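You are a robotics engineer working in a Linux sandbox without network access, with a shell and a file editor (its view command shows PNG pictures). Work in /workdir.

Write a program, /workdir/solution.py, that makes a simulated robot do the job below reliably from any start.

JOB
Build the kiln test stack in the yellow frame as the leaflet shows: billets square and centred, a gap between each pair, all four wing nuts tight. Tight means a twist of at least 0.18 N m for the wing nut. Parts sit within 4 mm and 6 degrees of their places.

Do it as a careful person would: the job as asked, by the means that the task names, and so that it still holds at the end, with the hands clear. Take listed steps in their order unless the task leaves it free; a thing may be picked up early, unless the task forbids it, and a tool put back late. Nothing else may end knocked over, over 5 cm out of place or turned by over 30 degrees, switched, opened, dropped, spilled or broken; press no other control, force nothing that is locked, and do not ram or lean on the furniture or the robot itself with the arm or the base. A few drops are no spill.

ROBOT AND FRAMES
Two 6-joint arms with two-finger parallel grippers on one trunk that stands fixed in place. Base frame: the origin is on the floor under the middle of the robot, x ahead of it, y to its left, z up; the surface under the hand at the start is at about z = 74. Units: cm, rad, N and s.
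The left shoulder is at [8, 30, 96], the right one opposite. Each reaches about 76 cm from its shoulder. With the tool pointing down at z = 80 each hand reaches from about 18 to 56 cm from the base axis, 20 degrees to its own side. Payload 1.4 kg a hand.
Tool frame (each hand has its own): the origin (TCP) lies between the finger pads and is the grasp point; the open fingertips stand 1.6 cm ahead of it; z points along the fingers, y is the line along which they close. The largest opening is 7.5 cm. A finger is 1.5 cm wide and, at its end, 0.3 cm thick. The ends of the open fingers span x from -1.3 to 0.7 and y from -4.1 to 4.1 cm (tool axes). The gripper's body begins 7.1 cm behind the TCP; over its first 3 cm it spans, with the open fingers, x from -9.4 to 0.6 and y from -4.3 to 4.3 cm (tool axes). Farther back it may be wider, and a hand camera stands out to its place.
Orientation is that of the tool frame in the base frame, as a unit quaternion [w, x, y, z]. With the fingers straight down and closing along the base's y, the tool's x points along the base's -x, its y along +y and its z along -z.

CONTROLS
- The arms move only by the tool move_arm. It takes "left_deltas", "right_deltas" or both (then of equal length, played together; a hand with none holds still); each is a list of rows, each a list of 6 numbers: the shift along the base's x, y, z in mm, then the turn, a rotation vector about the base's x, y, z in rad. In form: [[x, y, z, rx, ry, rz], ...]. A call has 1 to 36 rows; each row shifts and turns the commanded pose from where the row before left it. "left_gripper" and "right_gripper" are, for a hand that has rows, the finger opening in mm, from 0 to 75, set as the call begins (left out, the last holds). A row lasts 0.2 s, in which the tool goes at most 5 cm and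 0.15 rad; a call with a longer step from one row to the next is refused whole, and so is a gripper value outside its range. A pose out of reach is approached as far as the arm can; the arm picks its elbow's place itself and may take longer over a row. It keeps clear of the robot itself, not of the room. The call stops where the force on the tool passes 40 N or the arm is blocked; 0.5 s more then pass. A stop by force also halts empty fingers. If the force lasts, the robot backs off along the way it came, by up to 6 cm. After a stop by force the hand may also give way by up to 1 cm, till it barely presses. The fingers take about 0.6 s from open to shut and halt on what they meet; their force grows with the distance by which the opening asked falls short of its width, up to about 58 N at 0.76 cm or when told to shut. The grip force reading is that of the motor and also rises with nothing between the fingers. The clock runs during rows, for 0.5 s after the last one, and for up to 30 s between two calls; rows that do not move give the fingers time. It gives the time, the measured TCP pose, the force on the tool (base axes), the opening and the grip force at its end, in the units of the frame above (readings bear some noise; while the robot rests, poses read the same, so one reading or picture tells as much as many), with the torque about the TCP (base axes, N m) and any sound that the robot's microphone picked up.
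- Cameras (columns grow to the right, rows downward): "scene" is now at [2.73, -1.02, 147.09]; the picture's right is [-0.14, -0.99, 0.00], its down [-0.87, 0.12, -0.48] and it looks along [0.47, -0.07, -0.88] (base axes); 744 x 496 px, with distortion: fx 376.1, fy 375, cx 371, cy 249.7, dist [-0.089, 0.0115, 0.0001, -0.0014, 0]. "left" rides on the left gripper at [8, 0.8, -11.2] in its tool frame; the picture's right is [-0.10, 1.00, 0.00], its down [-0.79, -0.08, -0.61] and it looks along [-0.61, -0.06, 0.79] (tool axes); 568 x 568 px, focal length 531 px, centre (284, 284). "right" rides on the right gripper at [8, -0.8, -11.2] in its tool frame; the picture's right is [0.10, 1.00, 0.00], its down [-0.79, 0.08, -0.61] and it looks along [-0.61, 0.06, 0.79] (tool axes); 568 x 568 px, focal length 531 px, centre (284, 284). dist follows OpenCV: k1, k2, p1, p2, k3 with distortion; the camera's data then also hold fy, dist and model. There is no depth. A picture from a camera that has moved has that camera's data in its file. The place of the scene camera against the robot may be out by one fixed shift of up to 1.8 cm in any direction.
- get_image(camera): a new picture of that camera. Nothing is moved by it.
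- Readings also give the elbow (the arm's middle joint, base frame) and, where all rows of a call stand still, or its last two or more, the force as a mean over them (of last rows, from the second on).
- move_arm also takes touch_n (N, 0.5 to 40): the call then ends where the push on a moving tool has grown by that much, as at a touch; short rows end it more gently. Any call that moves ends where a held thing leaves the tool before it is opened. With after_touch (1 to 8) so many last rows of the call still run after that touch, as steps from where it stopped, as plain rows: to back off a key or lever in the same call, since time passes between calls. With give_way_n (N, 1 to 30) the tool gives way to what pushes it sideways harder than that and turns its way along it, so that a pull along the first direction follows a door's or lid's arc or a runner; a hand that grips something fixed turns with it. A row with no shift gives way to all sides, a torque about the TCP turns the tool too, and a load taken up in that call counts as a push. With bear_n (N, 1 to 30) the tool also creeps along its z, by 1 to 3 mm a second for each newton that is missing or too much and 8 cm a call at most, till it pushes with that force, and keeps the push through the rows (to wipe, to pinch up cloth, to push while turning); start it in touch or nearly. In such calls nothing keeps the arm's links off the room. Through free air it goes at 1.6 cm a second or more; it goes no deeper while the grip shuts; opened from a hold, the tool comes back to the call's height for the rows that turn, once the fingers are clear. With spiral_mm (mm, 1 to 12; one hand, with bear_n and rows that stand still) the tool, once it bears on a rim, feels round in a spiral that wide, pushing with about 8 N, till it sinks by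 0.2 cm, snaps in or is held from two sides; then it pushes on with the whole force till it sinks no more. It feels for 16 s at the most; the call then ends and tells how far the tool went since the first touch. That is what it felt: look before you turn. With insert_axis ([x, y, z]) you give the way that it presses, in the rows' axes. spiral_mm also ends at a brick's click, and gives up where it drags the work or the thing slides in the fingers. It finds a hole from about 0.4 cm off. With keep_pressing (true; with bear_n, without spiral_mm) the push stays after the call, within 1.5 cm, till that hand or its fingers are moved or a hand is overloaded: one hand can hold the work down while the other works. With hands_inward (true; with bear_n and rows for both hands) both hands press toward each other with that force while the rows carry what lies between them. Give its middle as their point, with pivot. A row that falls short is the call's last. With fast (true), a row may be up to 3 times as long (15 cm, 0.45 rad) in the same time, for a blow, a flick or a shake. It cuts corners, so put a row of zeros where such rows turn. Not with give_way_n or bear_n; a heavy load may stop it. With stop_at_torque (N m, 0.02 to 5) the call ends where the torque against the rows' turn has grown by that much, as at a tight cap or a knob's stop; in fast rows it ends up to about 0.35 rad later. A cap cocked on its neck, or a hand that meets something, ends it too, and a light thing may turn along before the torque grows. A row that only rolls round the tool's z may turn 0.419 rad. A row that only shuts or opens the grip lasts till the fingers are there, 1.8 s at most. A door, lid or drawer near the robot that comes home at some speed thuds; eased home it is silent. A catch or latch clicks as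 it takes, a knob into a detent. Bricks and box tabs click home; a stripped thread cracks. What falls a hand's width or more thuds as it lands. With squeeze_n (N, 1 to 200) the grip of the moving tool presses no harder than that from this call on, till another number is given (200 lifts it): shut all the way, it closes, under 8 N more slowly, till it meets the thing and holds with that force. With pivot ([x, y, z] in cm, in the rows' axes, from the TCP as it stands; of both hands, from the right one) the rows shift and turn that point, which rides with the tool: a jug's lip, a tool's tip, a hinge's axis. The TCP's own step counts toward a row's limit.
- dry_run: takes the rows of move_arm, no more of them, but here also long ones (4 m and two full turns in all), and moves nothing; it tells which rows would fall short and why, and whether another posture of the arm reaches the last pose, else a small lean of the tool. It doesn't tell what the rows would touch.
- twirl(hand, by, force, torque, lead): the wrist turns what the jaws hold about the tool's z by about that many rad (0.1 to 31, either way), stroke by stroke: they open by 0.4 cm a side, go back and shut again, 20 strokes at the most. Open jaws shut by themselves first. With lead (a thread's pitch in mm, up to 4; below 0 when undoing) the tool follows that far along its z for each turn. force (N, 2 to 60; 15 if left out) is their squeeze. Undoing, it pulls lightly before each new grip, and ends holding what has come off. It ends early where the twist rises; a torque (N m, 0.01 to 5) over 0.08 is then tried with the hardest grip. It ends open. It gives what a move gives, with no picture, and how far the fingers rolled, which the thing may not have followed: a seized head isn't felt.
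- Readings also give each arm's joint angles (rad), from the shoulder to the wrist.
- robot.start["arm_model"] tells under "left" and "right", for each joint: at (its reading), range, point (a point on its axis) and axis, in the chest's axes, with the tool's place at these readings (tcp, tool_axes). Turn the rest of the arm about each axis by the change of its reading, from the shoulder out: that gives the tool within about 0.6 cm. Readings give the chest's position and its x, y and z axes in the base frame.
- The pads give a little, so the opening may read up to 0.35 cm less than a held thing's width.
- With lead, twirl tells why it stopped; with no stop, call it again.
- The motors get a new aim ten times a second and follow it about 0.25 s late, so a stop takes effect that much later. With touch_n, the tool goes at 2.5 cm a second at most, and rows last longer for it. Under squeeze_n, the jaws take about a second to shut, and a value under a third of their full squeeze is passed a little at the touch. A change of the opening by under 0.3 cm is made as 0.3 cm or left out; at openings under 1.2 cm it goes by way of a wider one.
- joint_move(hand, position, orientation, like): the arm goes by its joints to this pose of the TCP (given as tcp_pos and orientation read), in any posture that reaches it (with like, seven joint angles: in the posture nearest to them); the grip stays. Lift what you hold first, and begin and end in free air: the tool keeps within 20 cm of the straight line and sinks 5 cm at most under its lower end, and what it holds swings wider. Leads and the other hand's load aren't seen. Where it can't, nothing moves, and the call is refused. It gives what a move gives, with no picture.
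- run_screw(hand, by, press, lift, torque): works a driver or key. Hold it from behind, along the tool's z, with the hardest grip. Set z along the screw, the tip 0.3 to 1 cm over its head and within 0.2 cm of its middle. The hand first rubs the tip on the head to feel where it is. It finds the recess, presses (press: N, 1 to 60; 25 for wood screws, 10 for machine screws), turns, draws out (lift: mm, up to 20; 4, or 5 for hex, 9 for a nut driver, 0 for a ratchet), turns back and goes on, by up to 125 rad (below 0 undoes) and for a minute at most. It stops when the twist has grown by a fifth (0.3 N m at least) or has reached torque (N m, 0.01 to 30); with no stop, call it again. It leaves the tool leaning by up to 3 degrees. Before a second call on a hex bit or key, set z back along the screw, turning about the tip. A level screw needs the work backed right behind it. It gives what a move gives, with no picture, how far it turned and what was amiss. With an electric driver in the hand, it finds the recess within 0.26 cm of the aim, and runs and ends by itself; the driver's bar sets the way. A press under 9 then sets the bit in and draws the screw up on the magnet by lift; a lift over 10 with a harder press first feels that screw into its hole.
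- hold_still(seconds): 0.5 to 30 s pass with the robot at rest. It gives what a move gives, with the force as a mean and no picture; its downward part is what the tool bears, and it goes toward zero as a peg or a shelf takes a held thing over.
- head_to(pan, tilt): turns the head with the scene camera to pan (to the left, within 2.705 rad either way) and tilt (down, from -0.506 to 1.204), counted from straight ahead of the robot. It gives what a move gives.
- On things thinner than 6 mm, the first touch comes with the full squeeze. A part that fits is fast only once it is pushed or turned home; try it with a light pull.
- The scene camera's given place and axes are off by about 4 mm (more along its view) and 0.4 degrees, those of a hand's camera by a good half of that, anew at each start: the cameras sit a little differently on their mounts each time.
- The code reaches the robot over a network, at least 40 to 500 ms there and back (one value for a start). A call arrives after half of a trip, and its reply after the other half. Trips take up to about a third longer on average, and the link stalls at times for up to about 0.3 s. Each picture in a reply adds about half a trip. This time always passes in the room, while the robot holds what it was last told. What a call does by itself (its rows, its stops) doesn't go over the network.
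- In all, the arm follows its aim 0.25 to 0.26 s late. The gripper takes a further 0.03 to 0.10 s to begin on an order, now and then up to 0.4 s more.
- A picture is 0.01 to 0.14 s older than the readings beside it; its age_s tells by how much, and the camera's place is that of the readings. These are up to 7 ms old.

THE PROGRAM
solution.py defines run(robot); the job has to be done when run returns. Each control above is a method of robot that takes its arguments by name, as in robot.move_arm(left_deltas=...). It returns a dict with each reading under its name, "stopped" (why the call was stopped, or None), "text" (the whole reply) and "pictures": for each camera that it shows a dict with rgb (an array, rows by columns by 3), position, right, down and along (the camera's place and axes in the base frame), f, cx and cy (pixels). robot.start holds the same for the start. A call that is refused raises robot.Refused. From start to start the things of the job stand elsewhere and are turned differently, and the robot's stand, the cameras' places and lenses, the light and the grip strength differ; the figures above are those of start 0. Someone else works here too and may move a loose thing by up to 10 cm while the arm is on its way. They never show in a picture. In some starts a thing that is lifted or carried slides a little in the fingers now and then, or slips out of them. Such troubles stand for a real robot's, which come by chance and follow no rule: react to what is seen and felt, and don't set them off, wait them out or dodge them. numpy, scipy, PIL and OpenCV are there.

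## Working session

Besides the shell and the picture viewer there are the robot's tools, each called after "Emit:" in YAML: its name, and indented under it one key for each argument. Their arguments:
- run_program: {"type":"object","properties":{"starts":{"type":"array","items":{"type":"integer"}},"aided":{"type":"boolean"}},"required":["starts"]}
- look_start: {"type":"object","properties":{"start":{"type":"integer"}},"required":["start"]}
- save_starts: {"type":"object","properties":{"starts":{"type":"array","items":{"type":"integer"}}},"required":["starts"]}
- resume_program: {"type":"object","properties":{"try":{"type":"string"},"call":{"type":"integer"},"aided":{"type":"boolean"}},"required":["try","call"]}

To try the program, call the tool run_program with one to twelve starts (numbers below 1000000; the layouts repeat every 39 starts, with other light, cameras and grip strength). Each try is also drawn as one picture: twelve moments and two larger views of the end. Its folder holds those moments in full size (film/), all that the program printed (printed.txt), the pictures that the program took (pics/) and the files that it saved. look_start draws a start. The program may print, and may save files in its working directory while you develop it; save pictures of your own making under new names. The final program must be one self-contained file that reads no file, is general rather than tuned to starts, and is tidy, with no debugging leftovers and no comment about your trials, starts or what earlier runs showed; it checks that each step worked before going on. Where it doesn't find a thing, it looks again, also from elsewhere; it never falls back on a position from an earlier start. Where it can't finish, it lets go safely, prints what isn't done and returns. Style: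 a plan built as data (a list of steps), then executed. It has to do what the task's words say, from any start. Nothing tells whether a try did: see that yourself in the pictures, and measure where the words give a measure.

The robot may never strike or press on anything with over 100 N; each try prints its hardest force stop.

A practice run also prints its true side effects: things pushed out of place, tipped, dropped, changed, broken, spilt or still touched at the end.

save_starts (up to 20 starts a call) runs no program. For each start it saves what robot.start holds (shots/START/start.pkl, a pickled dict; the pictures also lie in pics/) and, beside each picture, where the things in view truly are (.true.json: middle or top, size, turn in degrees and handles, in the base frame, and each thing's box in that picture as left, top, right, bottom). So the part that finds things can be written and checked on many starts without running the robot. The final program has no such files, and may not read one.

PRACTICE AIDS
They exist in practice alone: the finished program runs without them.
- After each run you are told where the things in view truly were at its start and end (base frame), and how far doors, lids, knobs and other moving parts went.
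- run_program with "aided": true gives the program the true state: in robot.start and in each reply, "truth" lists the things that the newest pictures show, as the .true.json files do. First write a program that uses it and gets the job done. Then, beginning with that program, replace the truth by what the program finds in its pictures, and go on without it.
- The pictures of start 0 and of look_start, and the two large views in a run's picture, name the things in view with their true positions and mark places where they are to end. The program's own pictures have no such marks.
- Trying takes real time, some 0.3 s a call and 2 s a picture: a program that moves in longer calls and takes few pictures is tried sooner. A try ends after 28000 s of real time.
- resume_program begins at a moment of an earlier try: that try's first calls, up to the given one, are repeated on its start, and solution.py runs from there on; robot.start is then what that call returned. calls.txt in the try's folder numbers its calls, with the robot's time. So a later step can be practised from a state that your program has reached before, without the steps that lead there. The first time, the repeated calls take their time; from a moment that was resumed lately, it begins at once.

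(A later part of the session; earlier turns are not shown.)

```bash
cd /workdir; cat src/e_arm.py src/f_room.py
```

```text
# ---------------------------------------------------------------- the arms

JOINTS = [0, 1, 3, 4, 5, 6]
FRICTION = np.array([4, 11, 7, 5.5, 6.5, 5]) * 1e-3   # how far each moving joint trails its aim
JERK = 0.0015                                          # how far off its aim a moved joint sticks
JOINT_SETS = np.array(list(itertools.product((0, 1), repeat=6)))[1:]
PARKED = np.array([-1.5, 0.08, 1.75, 1.32, 1.57, 0.0])
TIP = np.array([0.1, 0.0, 1.5])                        # middle of the fingers' ends, tool frame
STRAIGHT_ELBOW = 0.5
BALL = unit(np.array(list(itertools.product((-1.0, 0.0, 1.0), repeat=3))))

# What calibration finds out about an arm, with the spread expected beforehand.
ERRORS = {"offset": [0.035] * 6, "sag": [0.015] * 4, "play": [0.001],
          "base": [1.0, 1.0, 0.4, 0.01, 0.01, 0.012], "mount": [0.2, 0.15, 0.22, 0.004, 0.004, 0.004]}
ERROR_AT = dict(zip(ERRORS, np.split(np.arange(23), np.cumsum([len(v) for v in ERRORS.values()])[:-1])))
PLAY = 0.0027


@functools.lru_cache(64)
def hand_spheres(opening):
    """Spheres (x, y, z, radius) that cover the hand, in the tool frame."""
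    spheres = []
    finger = ((1.35, -0.35, 0.15), (0.7, -0.9, 0.2), (0.0, -1.5, 0.27), (-1.0, -2.4, 0.38), (-2.0, -3.3, 0.5),
              (-3.2, -5.0, 0.7), (-4.6, -8.7, 0.9), (-6.2, -8.4, 1.15))
    for side, (z, front, radius) in itertools.product((-1, 1), finger):
        back = 0.7 - radius
        for x in np.linspace(front, back, int((back - front) / (0.6 + 1.2 * radius)) + 2):
            spheres.append((x, side * (opening / 2 + radius + 0.03 * (1.5 - z)), z, radius))
    spheres += [(x, y, -7.9, 1.2) for x in np.linspace(-8.5, -0.4, 5) for y in np.linspace(-3.6, 3.6, 5)]
    spheres += [(-4.8, 0, z, 3.2) for z in (-10.5, -13.5, -16.5)] + [(-8.5, 0, -10, 2.0), (-8.5, 0, -16.5, 3.6)]
    spheres += [(x, 0, -11.6, 0.9) for x in np.arange(-1.0, 6.0, 1.2)] + [(7.6, y, -12, 1.9) for y in (-0.5, 0.5)]
    return np.array(spheres)


def hand_outlines(opening):
    """Corner points of the convex pieces of the hand that its own camera sees."""
    pieces = [[(0.65, 0, 1.5), (0.65, 0.27, 1.5), (-0.47, 0, 1.5), (-1.73, 0, 0.05), (0.65, 0.72, -0.95)],
              [(-1.73, 0, 0.05), (0.65, 0.72, -0.95), (-3.94, 0.15, -2.42), (-7, 0.25, -4), (0.8, 2.3, -5.9),
               (0.9, 2.35, -6.6), (0.7, 2.35, -8), (0.7, 0.4, -8), (-7, 0.3, -8)]]
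    outlines = [(np.array(piece) + Y * opening / 2) * (1, side, 1) for piece in pieces for side in (-1, 1)]
    rack = [(x, y - opening / 2, z) for x in (-1, 0.8) for y in (-2.3, 3.7) for z in (-6.35, -8)]
    rail = [(x, y, z) for x in (-1, 0.8) for y in (-4.6, 4.6) for z in (-7.35, -9)]
    return outlines + [np.array(rack), np.array(rail)]


class Arm:
    """One arm: its kinematics, what is known of their errors, and its moves."""

    def __init__(self, robot, side):
        self.robot, self.side, self.sign = robot, side, 1 if side == "left" else -1
        start = robot.start
        model = start["arm_model"][side]
        chest = pose(start["chest position"], Rotation.from_matrix(np.array(start["chest axes"]).T).as_matrix())
        self.zero = np.array(model["at"])[JOINTS]
        self.limits = np.array(model["range"])[JOINTS] + (0.05, -0.05)
        self.limits[2, 0] = STRAIGHT_ELBOW
        self.points = carry(chest, np.array(model["point"])[JOINTS])
        self.axes = unit(np.array(model["axis"])[JOINTS] @ chest[:3, :3].T)
        self.home = chest @ pose(model["tcp"], Rotation.from_matrix(np.array(model["tool_axes"]).T).as_matrix())
        self.screws = np.zeros((6, 4, 4))
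        for screw, axis, point in zip(self.screws, self.axes, self.points):
            screw[:3, :3], screw[:3, 3] = cross_matrix(axis), np.cross(point, axis)
        self.errors = np.zeros(23)
        self.doubt = np.diag(np.concatenate(list(ERRORS.values())) ** 2)
        self.slack, self.play = np.zeros(6), 0.0
        self.held, self.grip = None, None
        self.local = pose()
        self.looks = 0
        self.q = None
        self.read(start)
        self.mount = inverse(self.nominal(self.q)) @ View(start["pictures"][side]).T

    # ---- kinematics

    def links(self, Q):
        angle = (np.asarray(Q) - self.zero)[..., None, None]
        steps = np.eye(4) + np.sin(angle) * self.screws + (1 - np.cos(angle)) * (self.screws @ self.screws)
        for i in range(1, 6):
            steps[..., i, :, :] = steps[..., i - 1, :, :] @ steps[..., i, :, :]
        return steps

    def nominal(self, Q):
        return self.links(Q)[..., 5, :, :] @ self.home

    def skeleton(self, Q):
        """The tool pose, and a point and the axis of each joint."""
        links = self.links(Q)
        points = np.einsum("...ijk,ik->...ij", links[..., :3, :3], self.points) + links[..., :3, 3]
        return links[..., 5, :, :] @ self.home, points, np.einsum("...ijk,ik->...ij", links[..., :3, :3], self.axes)

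    def jacobian(self, Q):
        T, points, axes = self.skeleton(Q)
        return np.concatenate([np.cross(axes, T[..., None, :3, 3] - points), axes], -1).swapaxes(-1, -2)

    def tool(self, Q=None, errors=None):
        """The true tool pose at these motor angles, by the calibration."""
        Q = self.q if Q is None else Q
        errors = self.errors if errors is None else errors
        T, points, axes = self.skeleton(Q)
        weight = T[..., :3, :] @ (-4.4, 0, -11, 1)
        load = (np.cross(weight[..., None, :] - points, -Z) * axes).sum(-1) / 30
        sag = np.r_[0, errors[ERROR_AT["sag"]], 0] * load
        play = np.r_[self.play * (PLAY + errors[ERROR_AT["play"]]), np.zeros(5)]
        about = pose(self.points[0])
        base = nudged(about, errors[ERROR_AT["base"]]) @ inverse(about)
        return self.local @ base @ self.nominal(Q + errors[ERROR_AT["offset"]] + sag - play)

    def camera(self, q=None, errors=None):
        errors = self.errors if errors is None else errors
        return self.tool(q, errors) @ nudged(self.mount, errors[ERROR_AT["mount"]])

    def solve(self, targets, seed=None):
        """Motor angles for true tool poses, and which of them are within reach."""
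        targets = np.asarray(targets)
        wanted = targets.reshape(-1, 4, 4)
        if seed is None:
            wrist = wanted[:, :3, :] @ (-4.4, 0, -17, 1) - self.points[0]
            bearing = np.arctan2(wrist[:, 1], wrist[:, 0])
            heading = np.arctan2(-wanted[:, 0, 1], wanted[:, 1, 1])
            Q = np.tile([0, 0.5, 1.4, 1.1, np.pi / 2, 0], (len(wanted), 1))
            Q[:, 0] = -self.sign * bearing
            Q[:, 5] = np.clip(self.sign * wrapped(heading - bearing), -2, 2)
        else:
            Q = np.broadcast_to(seed, (len(wanted), 6)).copy()
        scale = np.array([1, 1, 1, 20, 20, 20])
        miss, busy = np.zeros(len(Q)), np.arange(len(Q))
        for _ in range(25):
            T = self.tool(Q[busy])
            turns = Rotation.from_matrix(wanted[busy, :3, :3] @ T[:, :3, :3].swapaxes(1, 2)).as_rotvec()
            error = np.c_[wanted[busy, :3, 3] - T[:, :3, 3], turns] * scale
            miss[busy] = np.linalg.norm(error, axis=1)
            going = miss[busy] > 0.002
            busy, error = busy[going], error[going]
            if not len(busy):
                break
            J = self.jacobian(Q[busy]) * scale[:, None]
            step = np.linalg.solve(J.swapaxes(1, 2) @ J + 0.3 * np.eye(6), J.swapaxes(1, 2) @ error[..., None])[..., 0]
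            step /= np.maximum(np.abs(step).max(1, keepdims=True) / 0.4, 1)
            Q[busy] = np.clip(Q[busy] + step, *self.limits.T)
        return Q.reshape(*targets.shape[:-2], 6), (miss < 0.03).reshape(targets.shape[:-2])

    def spheres(self, Q, local, true=True):
        """Middles and radii of spheres given in the tool frame, and of some that cover the forearm."""
        T, points, _ = self.skeleton(Q)
        T = self.tool(Q) if true else T
        hand = local[:, :3] @ T[..., :3, :3].swapaxes(-1, -2) + T[..., None, :3, 3]
        share = np.linspace(0, 1, 6)[:, None]
        forearm = points[..., 2:3, :] * (1 - share) + points[..., 3:4, :] * share
        return np.concatenate([hand, forearm], -2), np.r_[local[:, 3], np.full(6, 4.5)]

    # ---- calibration

    def camera_jacobian(self, q=None):
        here = self.camera(q)
        return np.array([twist_between(here, self.camera(q, self.errors + 1e-4 * d)) for d in np.eye(23)]).T / 1e-4

    def learn(self, jacobian, prior, twist, covariance):
        """Kalman update from a fit that turned a prior into this twist and covariance."""
        gain = self.doubt @ jacobian.T @ np.linalg.inv(prior)
        self.errors = self.errors + gain @ twist
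        self.doubt = self.doubt - gain @ (prior - covariance) @ gain.T

    def look(self):
        view = View(self.robot.get_image(camera=self.side)["pictures"][self.side])
        self.local = pose()
        self.looks += 1
        view.T = self.camera()
        self.mask(view)
        return view

    def fit(self, view, things, free, screens, needed=0.6):
        """Fits the camera and the free things to a view, and learns from it if it fits well."""
        before = [(node, node.T) for node in (view, *free)]
        jacobian = self.camera_jacobian()
        prior = jacobian @ self.doubt @ jacobian.T + spread(0.04, 0.0012)
        fit = Fit([view], things, {view: prior, **free}, screens).search(3).refine()
        support, points = fit.support()
        twist = twist_between(before[0][1], view.T)
        surprise = twist @ np.linalg.solve(prior, twist)
        note("fit", self.side, [t.kind for t in things], support, points, surprise, twist)
        if support < needed or points < 25 or surprise > 80:
            for node, T in before:
                node.T = T
            return False
        self.local = pose()
        self.learn(jacobian, prior * max(1, surprise / 15), twist, fit.covariance[:6, :6])
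        self.local = view.T @ inverse(self.camera())
        return True

    def mask(self, view, margin=3):
        view.hidden[:] = 0
        for corners in hand_outlines(self.opening):
            view.paint(view.hidden, carry(self.tool(), corners))
        view.hidden = cv2.dilate(view.hidden, np.ones((2 * margin + 1,) * 2, np.uint8))
        view.edge_maps.clear()

    def hide_in(self, view):
        """Marks what this arm hides from the scene camera."""
        middles, radii = self.spheres(self.q, hand_spheres(self.opening))
        points = self.skeleton(self.q)[1]
        links = [(a + (b - a) * share, 4.2) for a, b in zip(points, points[1:5]) for share in np.linspace(0, 1, 9)]
        for middle, radius in [*zip(middles[:-6], radii + 0.5), *links]:
            view.paint(view.hidden, middle + radius * BALL)

    def find_fingertips(self, view):
        """Learns how the camera sits on the hand from where it shows the fingertips."""
        at = ERROR_AT["mount"]
        view.hidden[:] = 0
        view.edge_maps.clear()
        view.T = before = nudged(self.mount, self.errors[at])
        prior = self.doubt[np.ix_(at, at)] + spread(0.03, 0.001)
        fit = Fit([view], [Thing("fingers", pose(), Fingertips(self.opening))], {view: prior}).search(3).refine()
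        found = fit.support()[0] > 0.8
        if found:
            self.learn(np.eye(23)[at], prior, twist_between(before, view.T), fit.covariance)
        view.T = self.camera()
        self.mask(view)
        return found

    # ---- moving

    def read(self, reply):
        """Takes the joint angles from a reply, sharpened by its finer tool position."""
        w, x, y, z = reply[self.side + "_orientation"]
        tool = pose(reply[self.side + "_tcp_pos"], Rotation.from_quat([x, y, z, w]).as_matrix())
        q = np.array(reply[self.side + "_joint angles"])[JOINTS]
        scale = np.array([1 / 0.008] * 3 + [1 / 0.0007] * 3)
        rows = np.vstack([self.jacobian(q) * scale[:, None], np.eye(6) / 0.0005])
        q = q + np.linalg.lstsq(rows, np.r_[twist_between(self.nominal(q), tool) * scale, np.zeros(6)], rcond=None)[0]
        if self.q is not None:
            self.play = float(np.clip(self.play + (q[0] - self.q[0]) / PLAY, -1, 1))
        self.q, self.reply = q, reply
        self.opening = reply[self.side + "_width"]
        self.force = np.array(reply[self.side + "_force"])
        if self.held:
            self.held.T = self.tool() @ self.grip

    def send(self, aims, opening=None, **options):
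        """Plays motor aims as rows of the commanded tool pose. Tells whether all of them ran."""
        poses = self.nominal(np.vstack([self.q + self.slack, aims]))
        rows = []
        for a, b in zip(poses, poses[1:]):
            twist = twist_between(a, b)
            parts = int(max(norm(twist[:3]) / 4.8, norm(twist[3:]) / 0.145)) + 1
            rows += [(twist * (10, 10, 10, 1, 1, 1) / parts).tolist()] * parts
        if opening is not None:
            options[self.side + "_gripper"] = float(np.clip(10 * opening, 0, 75))
        for i in range(0, len(rows), 36):
            reply = self.robot.move_arm(**{self.side + "_deltas": rows[i:i + 36]}, **options)
            self.read(reply)
            if reply["stopped"] or "out of reach" in reply["text"]:
                return False
        return True

    def follow(self, path, touching=False, **options):
        """Follows motor angles, each joint's aim leading by what friction holds it back.

        In touch with something, the lead that the push takes is kept in mind too."""
        path = np.atleast_2d(path)
        start, slack, aims = self.q, self.slack, []
        way, since = np.zeros(6), start.copy()
        for q in path:
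            moving = np.abs(q - since) > 0.0008
            way = np.where(moving, np.sign(q - since), way)
            if not aims and len(path) > 1:
                first = np.sign(path[:4][-1] - start) * (np.abs(path[:4][-1] - start) > 0.002)
                aims.append(start + np.where(first != 0, 0.8 * first * FRICTION, slack))
            since = np.where(moving, q, since)
            aims.append(q + np.where(way != 0, way * FRICTION, slack))
        done = self.send(aims, **options)
        lead = aims[-1] - self.q
        if not done:
            self.slack = way * FRICTION
        elif touching:
            self.slack = lead
        else:
            followed = (way != 0) & (np.abs(self.q - start) > 0.0015)
            lead = np.clip(lead, -1.4 * FRICTION, 1.4 * FRICTION)
            self.slack = np.where(followed, (lead + way * FRICTION) / 2, np.clip(lead, -FRICTION, FRICTION))
        return done

    def glide(self, corners, speed=4.0, **options):
        """Goes through motor angles in straight joint moves, easing out and in."""
        corners = np.vstack([self.q, corners])
        self.local = pose()
        path = []
        for a, b in zip(corners, corners[1:]):
            T = self.nominal(a + (b - a) * np.linspace(0, 1, 5)[:, None])
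            twists = np.array([twist_between(u, v) for u, v in zip(T, T[1:])])
            length = max(np.linalg.norm(twists[:, :3], axis=1).sum(), 30 * np.linalg.norm(twists[:, 3:], axis=1).sum())
            path.append(a + (b - a) * eased(length, speed)[:, None])
        return self.follow(np.vstack(path), **options)

    def line(self, target, speed=1.5, **options):
        """Moves the tool straight to a true pose, as far as that is within reach."""
        here = self.tool()
        twist = twist_between(here, target)
        shares = eased(max(norm(twist[:3]), 25 * norm(twist[3:])), speed)
        path, reached = self.solve([nudged(here, twist * share) for share in shares], self.q)
        path = path[np.logical_and.accumulate(reached)]
        return bool(len(path)) and self.follow(path, **options) and bool(reached.all())

    def settle(self, target, within=0.08, points=(TIP,), depth=1.0, tries=6):
        """Creeps till some points of the tool are where the target pose has them.

        The joints move in small jerks, so only those that are worth it are moved."""
        weights = np.array([1, 1, depth])
        for attempt in range(tries + 1):
            here, J = self.tool(), self.jacobian(self.q)
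            offsets = (carry(target, points) - carry(here, points)) * weights
            tilt = twist_between(here, target)[3:]
            miss = max(np.linalg.norm(offsets, axis=1).max(), 3 * norm(tilt))
            if miss < within or attempt == tries:
                break
            levers = carry(here, points) - here[:3, 3]
            rows = np.vstack([((J[:3].T + np.cross(J[3:].T, lever)) * weights).T for lever in levers] + [3 * J[3:]])
            error = np.r_[offsets.ravel(), 3 * tilt]
            steps = [np.linalg.lstsq(np.vstack([rows * chosen, np.eye(6)]), np.r_[error, np.zeros(6)], rcond=None)[0] for chosen in JOINT_SETS]
            costs = [norm(error - rows @ step) ** 2 + norm(rows * chosen * JERK) ** 2 for step, chosen in zip(steps, JOINT_SETS)]
            self.follow(self.q + steps[int(np.argmin(costs))])
        note("settle", attempt, miss)
        return miss

    def set_fingers(self, opening, squeeze=200):
        self.send([self.q + self.slack], opening, squeeze_n=squeeze)

    def hold(self, thing):
        self.held, self.grip = thing, inverse(self.tool()) @ thing.T


def eased(length, speed):
    """Shares of a way, row by row, that start and end slowly."""
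    count = int(1.5 * length / speed) + (3 if length > 0.5 else 1)
    share = np.arange(1, count + 1) / count
    return share * share * (3 - 2 * share)


# ---------------------------------------------------------------- keeping clear

class Trouble(Exception):
    """A step went wrong in a way that another attempt may mend."""


def check(condition, complaint):
    if not condition:
        raise Trouble(complaint)


def obstacle(kind, low, high, T=None):
    return Thing(kind, pose() if T is None else T, Shape(boxes=[(low, high)]))


PLATFORM = (-9, -44, 80), (14.2, 44, 89.6)
# The robot's platform and mast, with the distance that its controller keeps from them.
BODY = Thing("body", pose(), Shape(boxes=[((-11, -45.5, 76), (17, 45.5, 89.6)), ((-9, -8, 80), (7, 8, 160))]))


def part_spheres(thing):
    """Spheres that fill a part, in its own frame."""
    if thing.kind == "nut":
        return np.array([(0, 0, 0.7, 0.9), (-1.4, 0, 1.5, 0.7), (1.4, 0, 1.5, 0.7)])
    half = thing.shape.boxes[0, 1]
    radius = half[2]
    across = np.linspace(-1, 1, 3 if half[1] > 2 else 2) * (half[1] - radius)
    return np.array([(x, y, 0, radius) for x in np.linspace(-1, 1, 15) * (half[0] - 0.7 * radius) for y in across])


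def clearance(middles, radii, things, table=True):
    """The least gap between each set of spheres and the things."""
    gap = (middles[..., 2] - radii - TABLE).min(-1) if table else np.full(middles.shape[:-2], 10.0)
    low, high = middles.reshape(-1, 3).min(0) - 8, middles.reshape(-1, 3).max(0) + 8
    for thing in things:
        solids = thing.shape.solids
        corners = carry(thing.T, list(itertools.product(*zip(solids[:, 0].min(0), solids[:, 1].max(0)))))
        if (corners.max(0) > low).all() and (corners.min(0) < high).all():
            reach = radii[:, None] + 3
            near = ((middles > corners.min(0) - reach) & (middles < corners.max(0) + reach)).all(-1)
            gaps = np.full(near.shape, 3.0)
            gaps[near] = thing.distance(middles[near]) - np.broadcast_to(radii, near.shape)[near]
            gap = np.minimum(gap, gaps.min(-1))
    return np.minimum(gap, 3.0)


def arm_clearance(arm, Q, things, opening=None, load=None, table=True):
    """The least gap of the arm at each posture; load is a part and its pose in the tool."""
    local = hand_spheres(arm.opening if opening is None else opening)
    if load:
        spheres = part_spheres(load[0])
        local = np.vstack([local, np.c_[carry(load[1], spheres[:, :3]), spheres[:, 3]]])
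    body_gap = clearance(*arm.spheres(Q, local, true=False), [BODY], table=False)
    return np.minimum(clearance(*arm.spheres(Q, local), things, table), 3 * body_gap)


def route(arm, goal, things, margin=1.8, opening=None):
    """Postures through which the arm gets to the goal clear of all things, or None."""
    load = (arm.held, arm.grip) if arm.held else None

    def gaps(Q):
        return arm_clearance(arm, Q, things, opening, load)

    ends = np.array([arm.q, goal])
    end_gaps, end_places = gaps(ends), arm.tool(ends)[:, :3, 3]

    def free(a, b):
        Q = a + (b - a) * np.linspace(0, 1, int(np.abs(b - a).max() / 0.03) + 3)[:, None]
        travel = np.linalg.norm(arm.tool(Q)[:, None, :3, 3] - end_places, axis=2)
        needed = np.minimum(margin, (end_gaps - 0.15 + 0.15 * travel).min(1))
        return all((gaps(Q[i::3]) >= needed[i::3]).all() for i in (1, 2, 0))

    if free(*ends):
        return [goal]
    random = np.random.default_rng(0)
    share = random.uniform(-0.1, 1.1, (500, 1))
    stops = ends[0] + (ends[1] - ends[0]) * np.clip(share + random.normal(0, 0.15, (500, 6)), 0, 1)
    stops += random.normal((0, -0.6, 0, -0.5, 0, 0), (0.6, 0.7, 0.8, 0.7, 0.3, 0.6), (500, 6)) * random.uniform(0.1, 0.7, (500, 1))
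    lifted, reached = arm.solve([raised(T, up) for T in arm.tool(ends) for up in (3, 6, 10, 14)], np.repeat(ends, 4, 0))
    stops = np.clip(np.vstack([stops, lifted[reached]]), *arm.limits.T)
    T = arm.tool(stops)
    stops = stops[(T[:, 2, 2] < -0.45) & (T[:, 2, 3] < 108) & (gaps(stops) > margin)]

    def length(a, b):
        return np.linalg.norm((a - b) * (1, 1, 0.8, 0.6, 0.5, 0.4), axis=-1)

    stops = stops[np.argsort(length(stops, ends[0]) + length(stops, ends[1]))][:150]
    leaving, arriving = [], []
    for stop in stops:
        leaves, arrives = free(ends[0], stop), free(stop, goal)
        if leaves and arrives:
            return [stop, goal]
        pairs = [(stop, other) for other in arriving[:4]] if leaves else [(other, stop) for other in leaving[:4]] if arrives else []
        for a, b in pairs:
            if free(a, b):
                return [a, b, goal]
        if leaves or arrives:
            (leaving if leaves else arriving).append(stop)
    return None
```

```bash
cd /workdir; cat src/d_finding.py src/g_scene.py
```

```text
# ---------------------------------------------------------------- finding things by colour

def between(value, low, high, soft=0.05):
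    return np.clip(np.minimum(value - low, high - value) / (2 * soft) + 0.5, 0, 1)


def materials(view):
    """For each material a picture of how much each pixel looks like it, from 0 to 1."""
    tone = np.log(cv2.GaussianBlur(view.rgb, (0, 0), 0.9) + 4)
    light, red, blue = tone[..., 1], tone[..., 0] - tone[..., 1], tone[..., 2] - tone[..., 1]
    table = (red < -0.15) & (blue < -0.05) & (blue > -0.42) & (view.hidden == 0)
    if table.sum() > 2000:
        light = light - np.median(light[table])
        table_blue = np.median(blue[table])
    else:
        light, table_blue = light - np.median(light) + 0.3, -0.2
    return {
        "table": between(red, -2, -0.11) * between(blue, -0.5, 0.0),
        "yellow": between(red, 0.1, 0.7) * between(blue, -5, -0.68),
        "wood": between(red, 0.15, 0.72) * between(blue, -0.62, -0.11) * between(light, -0.3, 5),
        "red": between(red - 0.5 * np.abs(blue), 0.6, 5),
        "green": between(red, -3, -0.2) * between(blue - table_blue, -2, -0.15),
        "blue": between(red, -3, 0.05) * between(blue, 0.33, 5),
        "sticker": between(red, 0.0, 0.27) * between(blue, -0.2, 0.08) * between(light, 0.3, 5, 0.15),
        "paper": between(red, -0.11, 0.3) * between(light, -0.3, 5, 0.15),
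        "bar": between(red, -0.11, 0.3) * between(blue, -0.05, 0.45) * between(light, -5, -0.15, 0.15),
    }


def patterns(kind):
    """Patches (material, weight, x, y, length, width) that make up a thing's top face."""
    if kind == "frame":
        length, width = 2 * PLATE[0], 2 * PLATE[1]
        return [("yellow", 1.0, 0, 0, length, width)] + [
            ("yellow", -0.25, x, y, dx, dy) for s in (-1, 1)
            for x, y, dx, dy in ((s * (length / 2 + 1.5), 0, 2, width), (0, s * (width / 2 + 1.5), length, 2))]
    if kind == "leaflet":
        return [("paper", 0.5, 1, 0, 2, 42), ("paper", 0.5, 5, 0, 10, 46), ("paper", -0.8, -1.5, 0, 2, 42)]
    if kind in ("sticker", "bar"):
        length, width = STRIP
        return [(kind, 1.0, 0, 0, length, width - 0.4)] + [
            patch for s in (-1, 1) for patch in ((kind, -0.4, 0, s * (width / 2 + 1.8), length, 1.0),
                                                 (kind, -0.1, s * (length / 2 + 1.0), 0, 1.5, width))]
    length, width = BILLET
    return [("wood", 0.5, 0, 0, length - 2, width - 0.4)] + [
        (kind, 0.35, s * (length / 2 - PAINT / 2), 0, PAINT, width - 0.6) for s in (-1, 1)]


def candidates(view, kind, top, area, count, yaws, cell=0.25):
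    """Likely places (score, x, y, yaw) of a thing whose top face lies level at height top.

    area is (x, y, radius). The picture is warped to a plan view for each yaw and the
    thing's patches are summed over it."""
    looks = materials(view)
    size = 2 * int((area[2] + 14) / cell) + 1
    line = (np.arange(size) - size // 2) * cell
    gx, gy = np.meshgrid(line, line)
    ground = np.dstack([gx + area[0], gy + area[1], np.full_like(gx, top)])
    pixels, seen = view.project(ground), view.shows(ground, 0)
    parts = patterns(kind)
    plans = {name: np.where(seen, interpolate(looks[name].astype(np.float32), pixels), np.float32(0.3))
             for name in {part[0] for part in parts}}
    best, best_yaw = np.full((size, size), -1, np.float32), np.zeros((size, size))
    for yaw in yaws:
        warp = cv2.getRotationMatrix2D((size // 2, size // 2), np.degrees(yaw), 1)
        turned = {name: cv2.warpAffine(plan, warp, (size, size)) for name, plan in plans.items()}
        score = np.zeros((size, size), np.float32)
        for name, weight, x, y, length, width in parts:
            mean = cv2.blur(turned[name], (int(length / cell) | 1, int(width / cell) | 1))
            score += weight * np.roll(mean, (-round(y / cell), -round(x / cell)), (0, 1))
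        score = cv2.warpAffine(score, warp, (size, size), flags=cv2.WARP_INVERSE_MAP | cv2.INTER_LINEAR)
        best_yaw[score > best] = yaw
        best = np.maximum(best, score)
    best[np.hypot(gx, gy) > area[2]] = -1
    found = []
    for _ in range(count):
        at = np.unravel_index(best.argmax(), best.shape)
        x, y, yaw = gx[at], gy[at], best_yaw[at]
        found.append((float(best[at]), x + area[0], y + area[1], yaw))
        along, across = (gx - x) * np.cos(yaw) + (gy - y) * np.sin(yaw), (gy - y) * np.cos(yaw) - (gx - x) * np.sin(yaw)
        best[(np.abs(along) < 14) & (np.abs(across) < (2.2 if kind in ("sticker", "bar") else 4.5))] = -1
    return found


def overlaps(thing, others):
    middles = carry(thing.T, part_spheres(thing)[:, :3])
    return any(other.distance(middles).min() < (-0.7 if other.kind == "leaflet" else 0.2) for other in others)


def find_long_parts(view, kind, count, known, area, table):
    """Up to count parts of a kind that lie flat on the table, by colour and then by edges."""
    found = []
    yaws = np.arange(0, np.pi, np.pi / 60)
    for score, x, y, yaw in candidates(view, kind, TABLE + HEIGHT[kind], area, count + 4, yaws, cell=1 / 3):
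        part = Thing(kind, flat(x, y, TABLE + HEIGHT[kind] / 2, yaw))
        fit = Fit([view], [part], {part: sliding(part, 1.0, 0.4, 0.04)}, known, spacing=3).search().refine()
        support, points = fit.support()
        ends = carry(part.T, [(-9, 0, 0), (0, 0, 0), (9, 0, 0)])
        if score > 0.15 and support > 0.4 and points > 20 and table.on_table(ends, 2).sum() >= 2:
            found.append((score + support, part))
    parts = []
    for _, part in sorted(found, key=lambda entry: -entry[0]):
        if len(parts) < count and not overlaps(part, [*known, *parts]):
            parts.append(part)
    return parts


class TablePlan:
    """The table top as the scene camera shows it, on a grid."""

    CELL = 0.25

    def __init__(self, view, known):
        self.view = view
        gx, gy = np.meshgrid(np.arange(12, 95, self.CELL), np.arange(-95, 95, self.CELL), indexing="ij")
        self.ground = np.dstack([gx, gy, np.full_like(gx, TABLE)])
        covered = np.zeros_like(view.hidden)
        for thing in known:
            for solid in thing.shape.solids:
                view.paint(covered, carry(thing.T, list(itertools.product(*solid.T))))
        pixels = view.project(self.ground)
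        self.colours = interpolate(view.smooth, pixels)
        self.seen = view.shows(self.ground, 0) & (look_up(cv2.dilate(covered, np.ones((5, 5), np.uint8)), pixels) == 0)
        green = self.seen & (interpolate(materials(view)["table"].astype(np.float32), pixels) > 0.5)
        green = cv2.morphologyEx(green.astype(np.uint8), cv2.MORPH_OPEN, np.ones((9, 9), np.uint8))
        _, labels, stats, _ = cv2.connectedComponentsWithStats(green)
        pieces = 1 + np.flatnonzero(stats[1:, cv2.CC_STAT_AREA] * self.CELL ** 2 > 60)
        cells = np.argwhere(np.isin(labels, pieces))
        self.low, self.high = (self.ground[tuple(np.percentile(cells, p, 0).astype(int))][:2] for p in (0.05, 99.95))

    def on_table(self, points, margin=0.0):
        return ((points[..., :2] > self.low + margin) & (points[..., :2] < self.high - margin)).all(-1)

    def mean(self, values, where, size):
        window = (int(size / self.CELL) | 1,) * 2
        share = cv2.blur(where.astype(np.float32), window)
        return cv2.blur((values * where).astype(np.float32), window) / np.maximum(share, 1e-3)

    def spots(self):
        """Small spots that stand out from the table around them: (score, place), the best first."""
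        seen = self.seen & self.on_table(self.ground, 1.0)
        tone = np.log(self.colours + 6)
        change = np.zeros_like(tone)
        plain = seen
        for _ in range(2):
            change = tone - np.dstack([self.mean(tone[..., i], plain, 7) for i in range(3)])
            plain = seen & (np.abs(change).max(2) < 0.2)
        bright = np.maximum(change[..., 0], 2 * (change[..., 0] - change[..., 1]))
        odd = np.clip(bright / 0.4 - 0.4, 0, 1) + 0.3 * np.clip(-change[..., 1] / 0.3 - 0.5, 0, 1)
        odd *= seen & (self.mean(plain, seen, 7) > 0.3)
        inner, outer = (self.mean(odd, np.ones_like(seen), size) * size ** 2 for size in (4, 9))
        score = inner - 0.6 * (outer - inner)
        found = []
        while len(found) < 8 and score.max() > 0.4:
            at = np.unravel_index(score.argmax(), score.shape)
            near = np.linalg.norm(self.ground - self.ground[at], axis=2)
            middle = np.average(self.ground[near < 3], 0, odd[near < 3])
            found.append((float(score[at]), self.view.on_level(self.view.project(middle), TABLE + 1.0)[0]))
            score[near < 3.5] = 0
        return found


def find_leaflet(view, frame):
    """The space taken by the leaflet, which leans back from its foot behind the frame."""
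    x, y, _ = frame.T[:3, 3]
    score, x, y, _ = candidates(view, "leaflet", TABLE, (x + 26, y, 15), 1, [0.0], cell=0.5)[0]
    return obstacle("leaflet", (x, y - 22, TABLE), (x + 12, y + 22, TABLE + 29)) if score > 0.2 else None


# ---------------------------------------------------------------- the room

COUNTS = {"red": 2, "green": 2, "blue": 2, "sticker": 4, "bar": 2}


class Room:
    """What is known of the things, kept up to date from the cameras. The frame is the datum."""

    def __init__(self, robot):
        self.robot = robot
        self.arms = [Arm(robot, side) for side in ("left", "right")]
        self.frame = self.leaflet = self.table = None
        self.parts, self.tried = [], []
        self.scene_error = np.zeros(6)
        self.head = robot.start["head pan, tilt"]

    def things(self, *but):
        known = [self.frame, self.leaflet, *self.parts]
        return [thing for thing in known if thing and thing not in but]

    def loose(self, kind):
        return [part for part in self.parts if part.kind == kind and not part.placed]

    # ---- moving among the things

    def go(self, arm, goal, opening=None):
        """Takes an arm to a posture by a free way, with the other one parked."""
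        for other in self.arms:
            if other is not arm:
                self.park(other)
        self.travel(arm, goal, opening)

    def travel(self, arm, goal, opening=None):
        widest = max(arm.opening, opening or 0)
        for margin in (1.8, 0.9, 0.4):
            way = route(arm, goal, self.things(arm.held), margin, widest)
            if way:
                return check(arm.glide(way, opening=opening), "the arm was stopped on its way")
        raise Trouble("no free way for the arm")

    def park(self, arm):
        if np.abs(arm.q - PARKED).max() > 0.1:
            self.travel(arm, PARKED)

    # ---- the scene camera

    def scene(self):
        """A view from the head, its pose put right by the frame."""
        view = View(self.robot.get_image(camera="scene")["pictures"]["scene"])
        given = view.T
        view.T = nudged(given, self.scene_error)
        for arm in self.arms:
            arm.hide_in(view)
        view.paint(view.hidden, np.array(list(itertools.product(*np.linspace(*PLATFORM, 9).T[:2], [PLATFORM[1][2]]))))
        if self.frame:
            frame, free = self.frame, {view: spread(0.3, 0.004)}
        else:
            _, x, y, yaw = candidates(view, "frame", TABLE + 1, (42, 0, 40), 1, np.arange(-0.8, 0.81, 0.1))[0]
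            frame = Thing("frame", flat(x, y, TABLE, yaw))
            free = {frame: sliding(frame, 1.5, 1.5, 0.08), view: spread((0, 0, 0.8), 0.007)}
        fit = Fit([view], [frame], free, self.parts, spacing=3).search().refine()
        note("scene", fit.support())
        if fit.support()[0] > 0.5:
            self.frame, self.scene_error = frame, twist_between(given, view.T)
        else:
            view.T = nudged(given, self.scene_error)
        return view

    def survey(self):
        """Finds all loose parts anew, turning the head where some don't show."""
        for arm in self.arms:
            self.park(arm)
        self.parts = [part for part in self.parts if part.placed]
        pan, tilt = self.head
        spots = []
        for turned in (0, 0.45, -0.45):
            if turned:
                self.robot.head_to(pan=pan + turned, tilt=tilt)
            view = self.scene()
            if self.frame:
                spots += self.search_view(view)
                if len(self.parts) >= sum(COUNTS.values()) and len(self.nuts_at(spots)) + len(self.parts) >= sum(COUNTS.values()) + 4:
                    break
        if turned:
            self.robot.head_to(pan=pan, tilt=tilt)
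        check(self.frame, "the frame isn't in sight")
        self.parts += self.nuts_at(spots)
        note("survey", [(p.kind, p.T[:2, 3].round(1), round(np.degrees(yaw_of(p.T)))) for p in self.parts if not p.placed])

    def search_view(self, view):
        self.leaflet = self.leaflet or find_leaflet(view, self.frame)
        self.table = self.table or TablePlan(view, self.things())
        area = (*self.frame.T[:2, 3] + (10, 0), 70)
        for kind, count in COUNTS.items():
            missing = count - sum(part.kind == kind for part in self.parts)
            if missing:
                self.parts += find_long_parts(view, kind, missing, self.things(), area, self.table)
        return TablePlan(view, self.things()).spots()

    def nuts_at(self, spots):
        nuts = []
        wanted = 4 - sum(part.kind == "nut" for part in self.parts)
        for score, place in sorted(spots, key=lambda spot: -spot[0]):
            apart = all(thing.distance(place) > 0.6 for thing in self.things() + nuts)
            if score > 1.3 and apart and len(nuts) < wanted:
                nuts.append(Thing("nut", flat(*place[:2], TABLE), NUT_ANY_WAY))
        return nuts

    # ---- the hand cameras

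    def calibrate(self, arm, count=6):
        """Looks at the frame from the postures that tell most about the arm's errors."""
        random = np.random.default_rng(1)
        tools = []
        for yaw, pitch, roll, z, dx, dy in random.uniform((-0.6, -0.2, -0.3, 97, -4, -4), (1.9, 0.55, 0.3, 101, 4, 4), (300, 6)):
            R = turn(-Z * arm.sign * yaw) @ turn(-Y * pitch) @ turn(X * roll) @ DOWN
            eye, sight = R @ arm.mount[:3, 3], R @ (-0.42, 0, 0.9)
            aim = self.frame.T[:3, 3] + (dx, dy, 4)
            tools.append(pose(aim + sight * (z + eye[2] - aim[2]) / sight[2] - eye, R))
        Q, reached = arm.solve(tools)
        Q = Q[reached & (arm_clearance(arm, Q, self.things()) > 2.9) & (arm.tool(Q)[:, 0, 3] > 20)][:40]
        jacobians = [arm.camera_jacobian(q) for q in Q]
        good = 0
        for _ in range(2 * count):
            gains = [np.linalg.slogdet(J @ arm.doubt @ J.T + spread(0.08, 0.003))[1] for J in jacobians]
            best = int(np.argmax(gains - 0.8 * np.linalg.norm(Q - arm.q, axis=1) - 9 * (np.abs(Q - arm.q).max(1) < 0.1)))
            self.go(arm, Q[best], (4.0, 7.5, 1.5)[good % 3])
            view = arm.look()
            if arm.looks <= 3:
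                arm.find_fingertips(view)
            good += arm.fit(view, [self.frame], {}, self.parts)
            if good == count:
                return
        raise Trouble("the %s hand's camera doesn't make out the frame" % arm.side)

    def look(self, arm):
        """A view from the hand, its pose put right by the frame where that shows."""
        view = arm.look()
        if len(Edges(view, self.frame, self.parts).points) > 80:
            arm.fit(view, [self.frame], {}, self.parts)
        if arm.held:
            arm.held.T = arm.tool() @ arm.grip
        return view

    def find_again(self, arm, part):
        """Measures a part that rests on a level support. Tells whether it is about where it was."""
        view = self.look(arm)
        found = arm.fit(view, [part], {part: sliding(part, 0.8, 0.5, 0.04)}, self.things(), 0.55)
        note("found", part.kind, found, part.T[:3, 3], np.degrees(yaw_of(part.T)), view=view, things=[self.frame, part])
        return found

    def see_held(self, arm):
        """Measures how the held part sits in the fingers."""
        view, part = self.look(arm), arm.held
        expected = part.T
        axes = np.kron(np.eye(2), expected[:3, :3])
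        for shift, angle in ((0.3, 0.04), (1.0, 0.2)):
            part.T = expected
            prior = axes @ spread((shift, 0.06, 0.6 * shift), (0.02, angle, 0.015)) @ axes.T
            fit = Fit([view], [part], {part: prior}, self.things(), spacing=6).search(3).refine()
            note("held", part.kind, fit.support(), axes.T @ twist_between(expected, part.T), view=view, things=[self.frame, part])
            if fit.support()[0] > 0.6:
                return arm.hold(part)
        part.T = expected
        raise Trouble("the %s doesn't show in the fingers" % part.kind)
```

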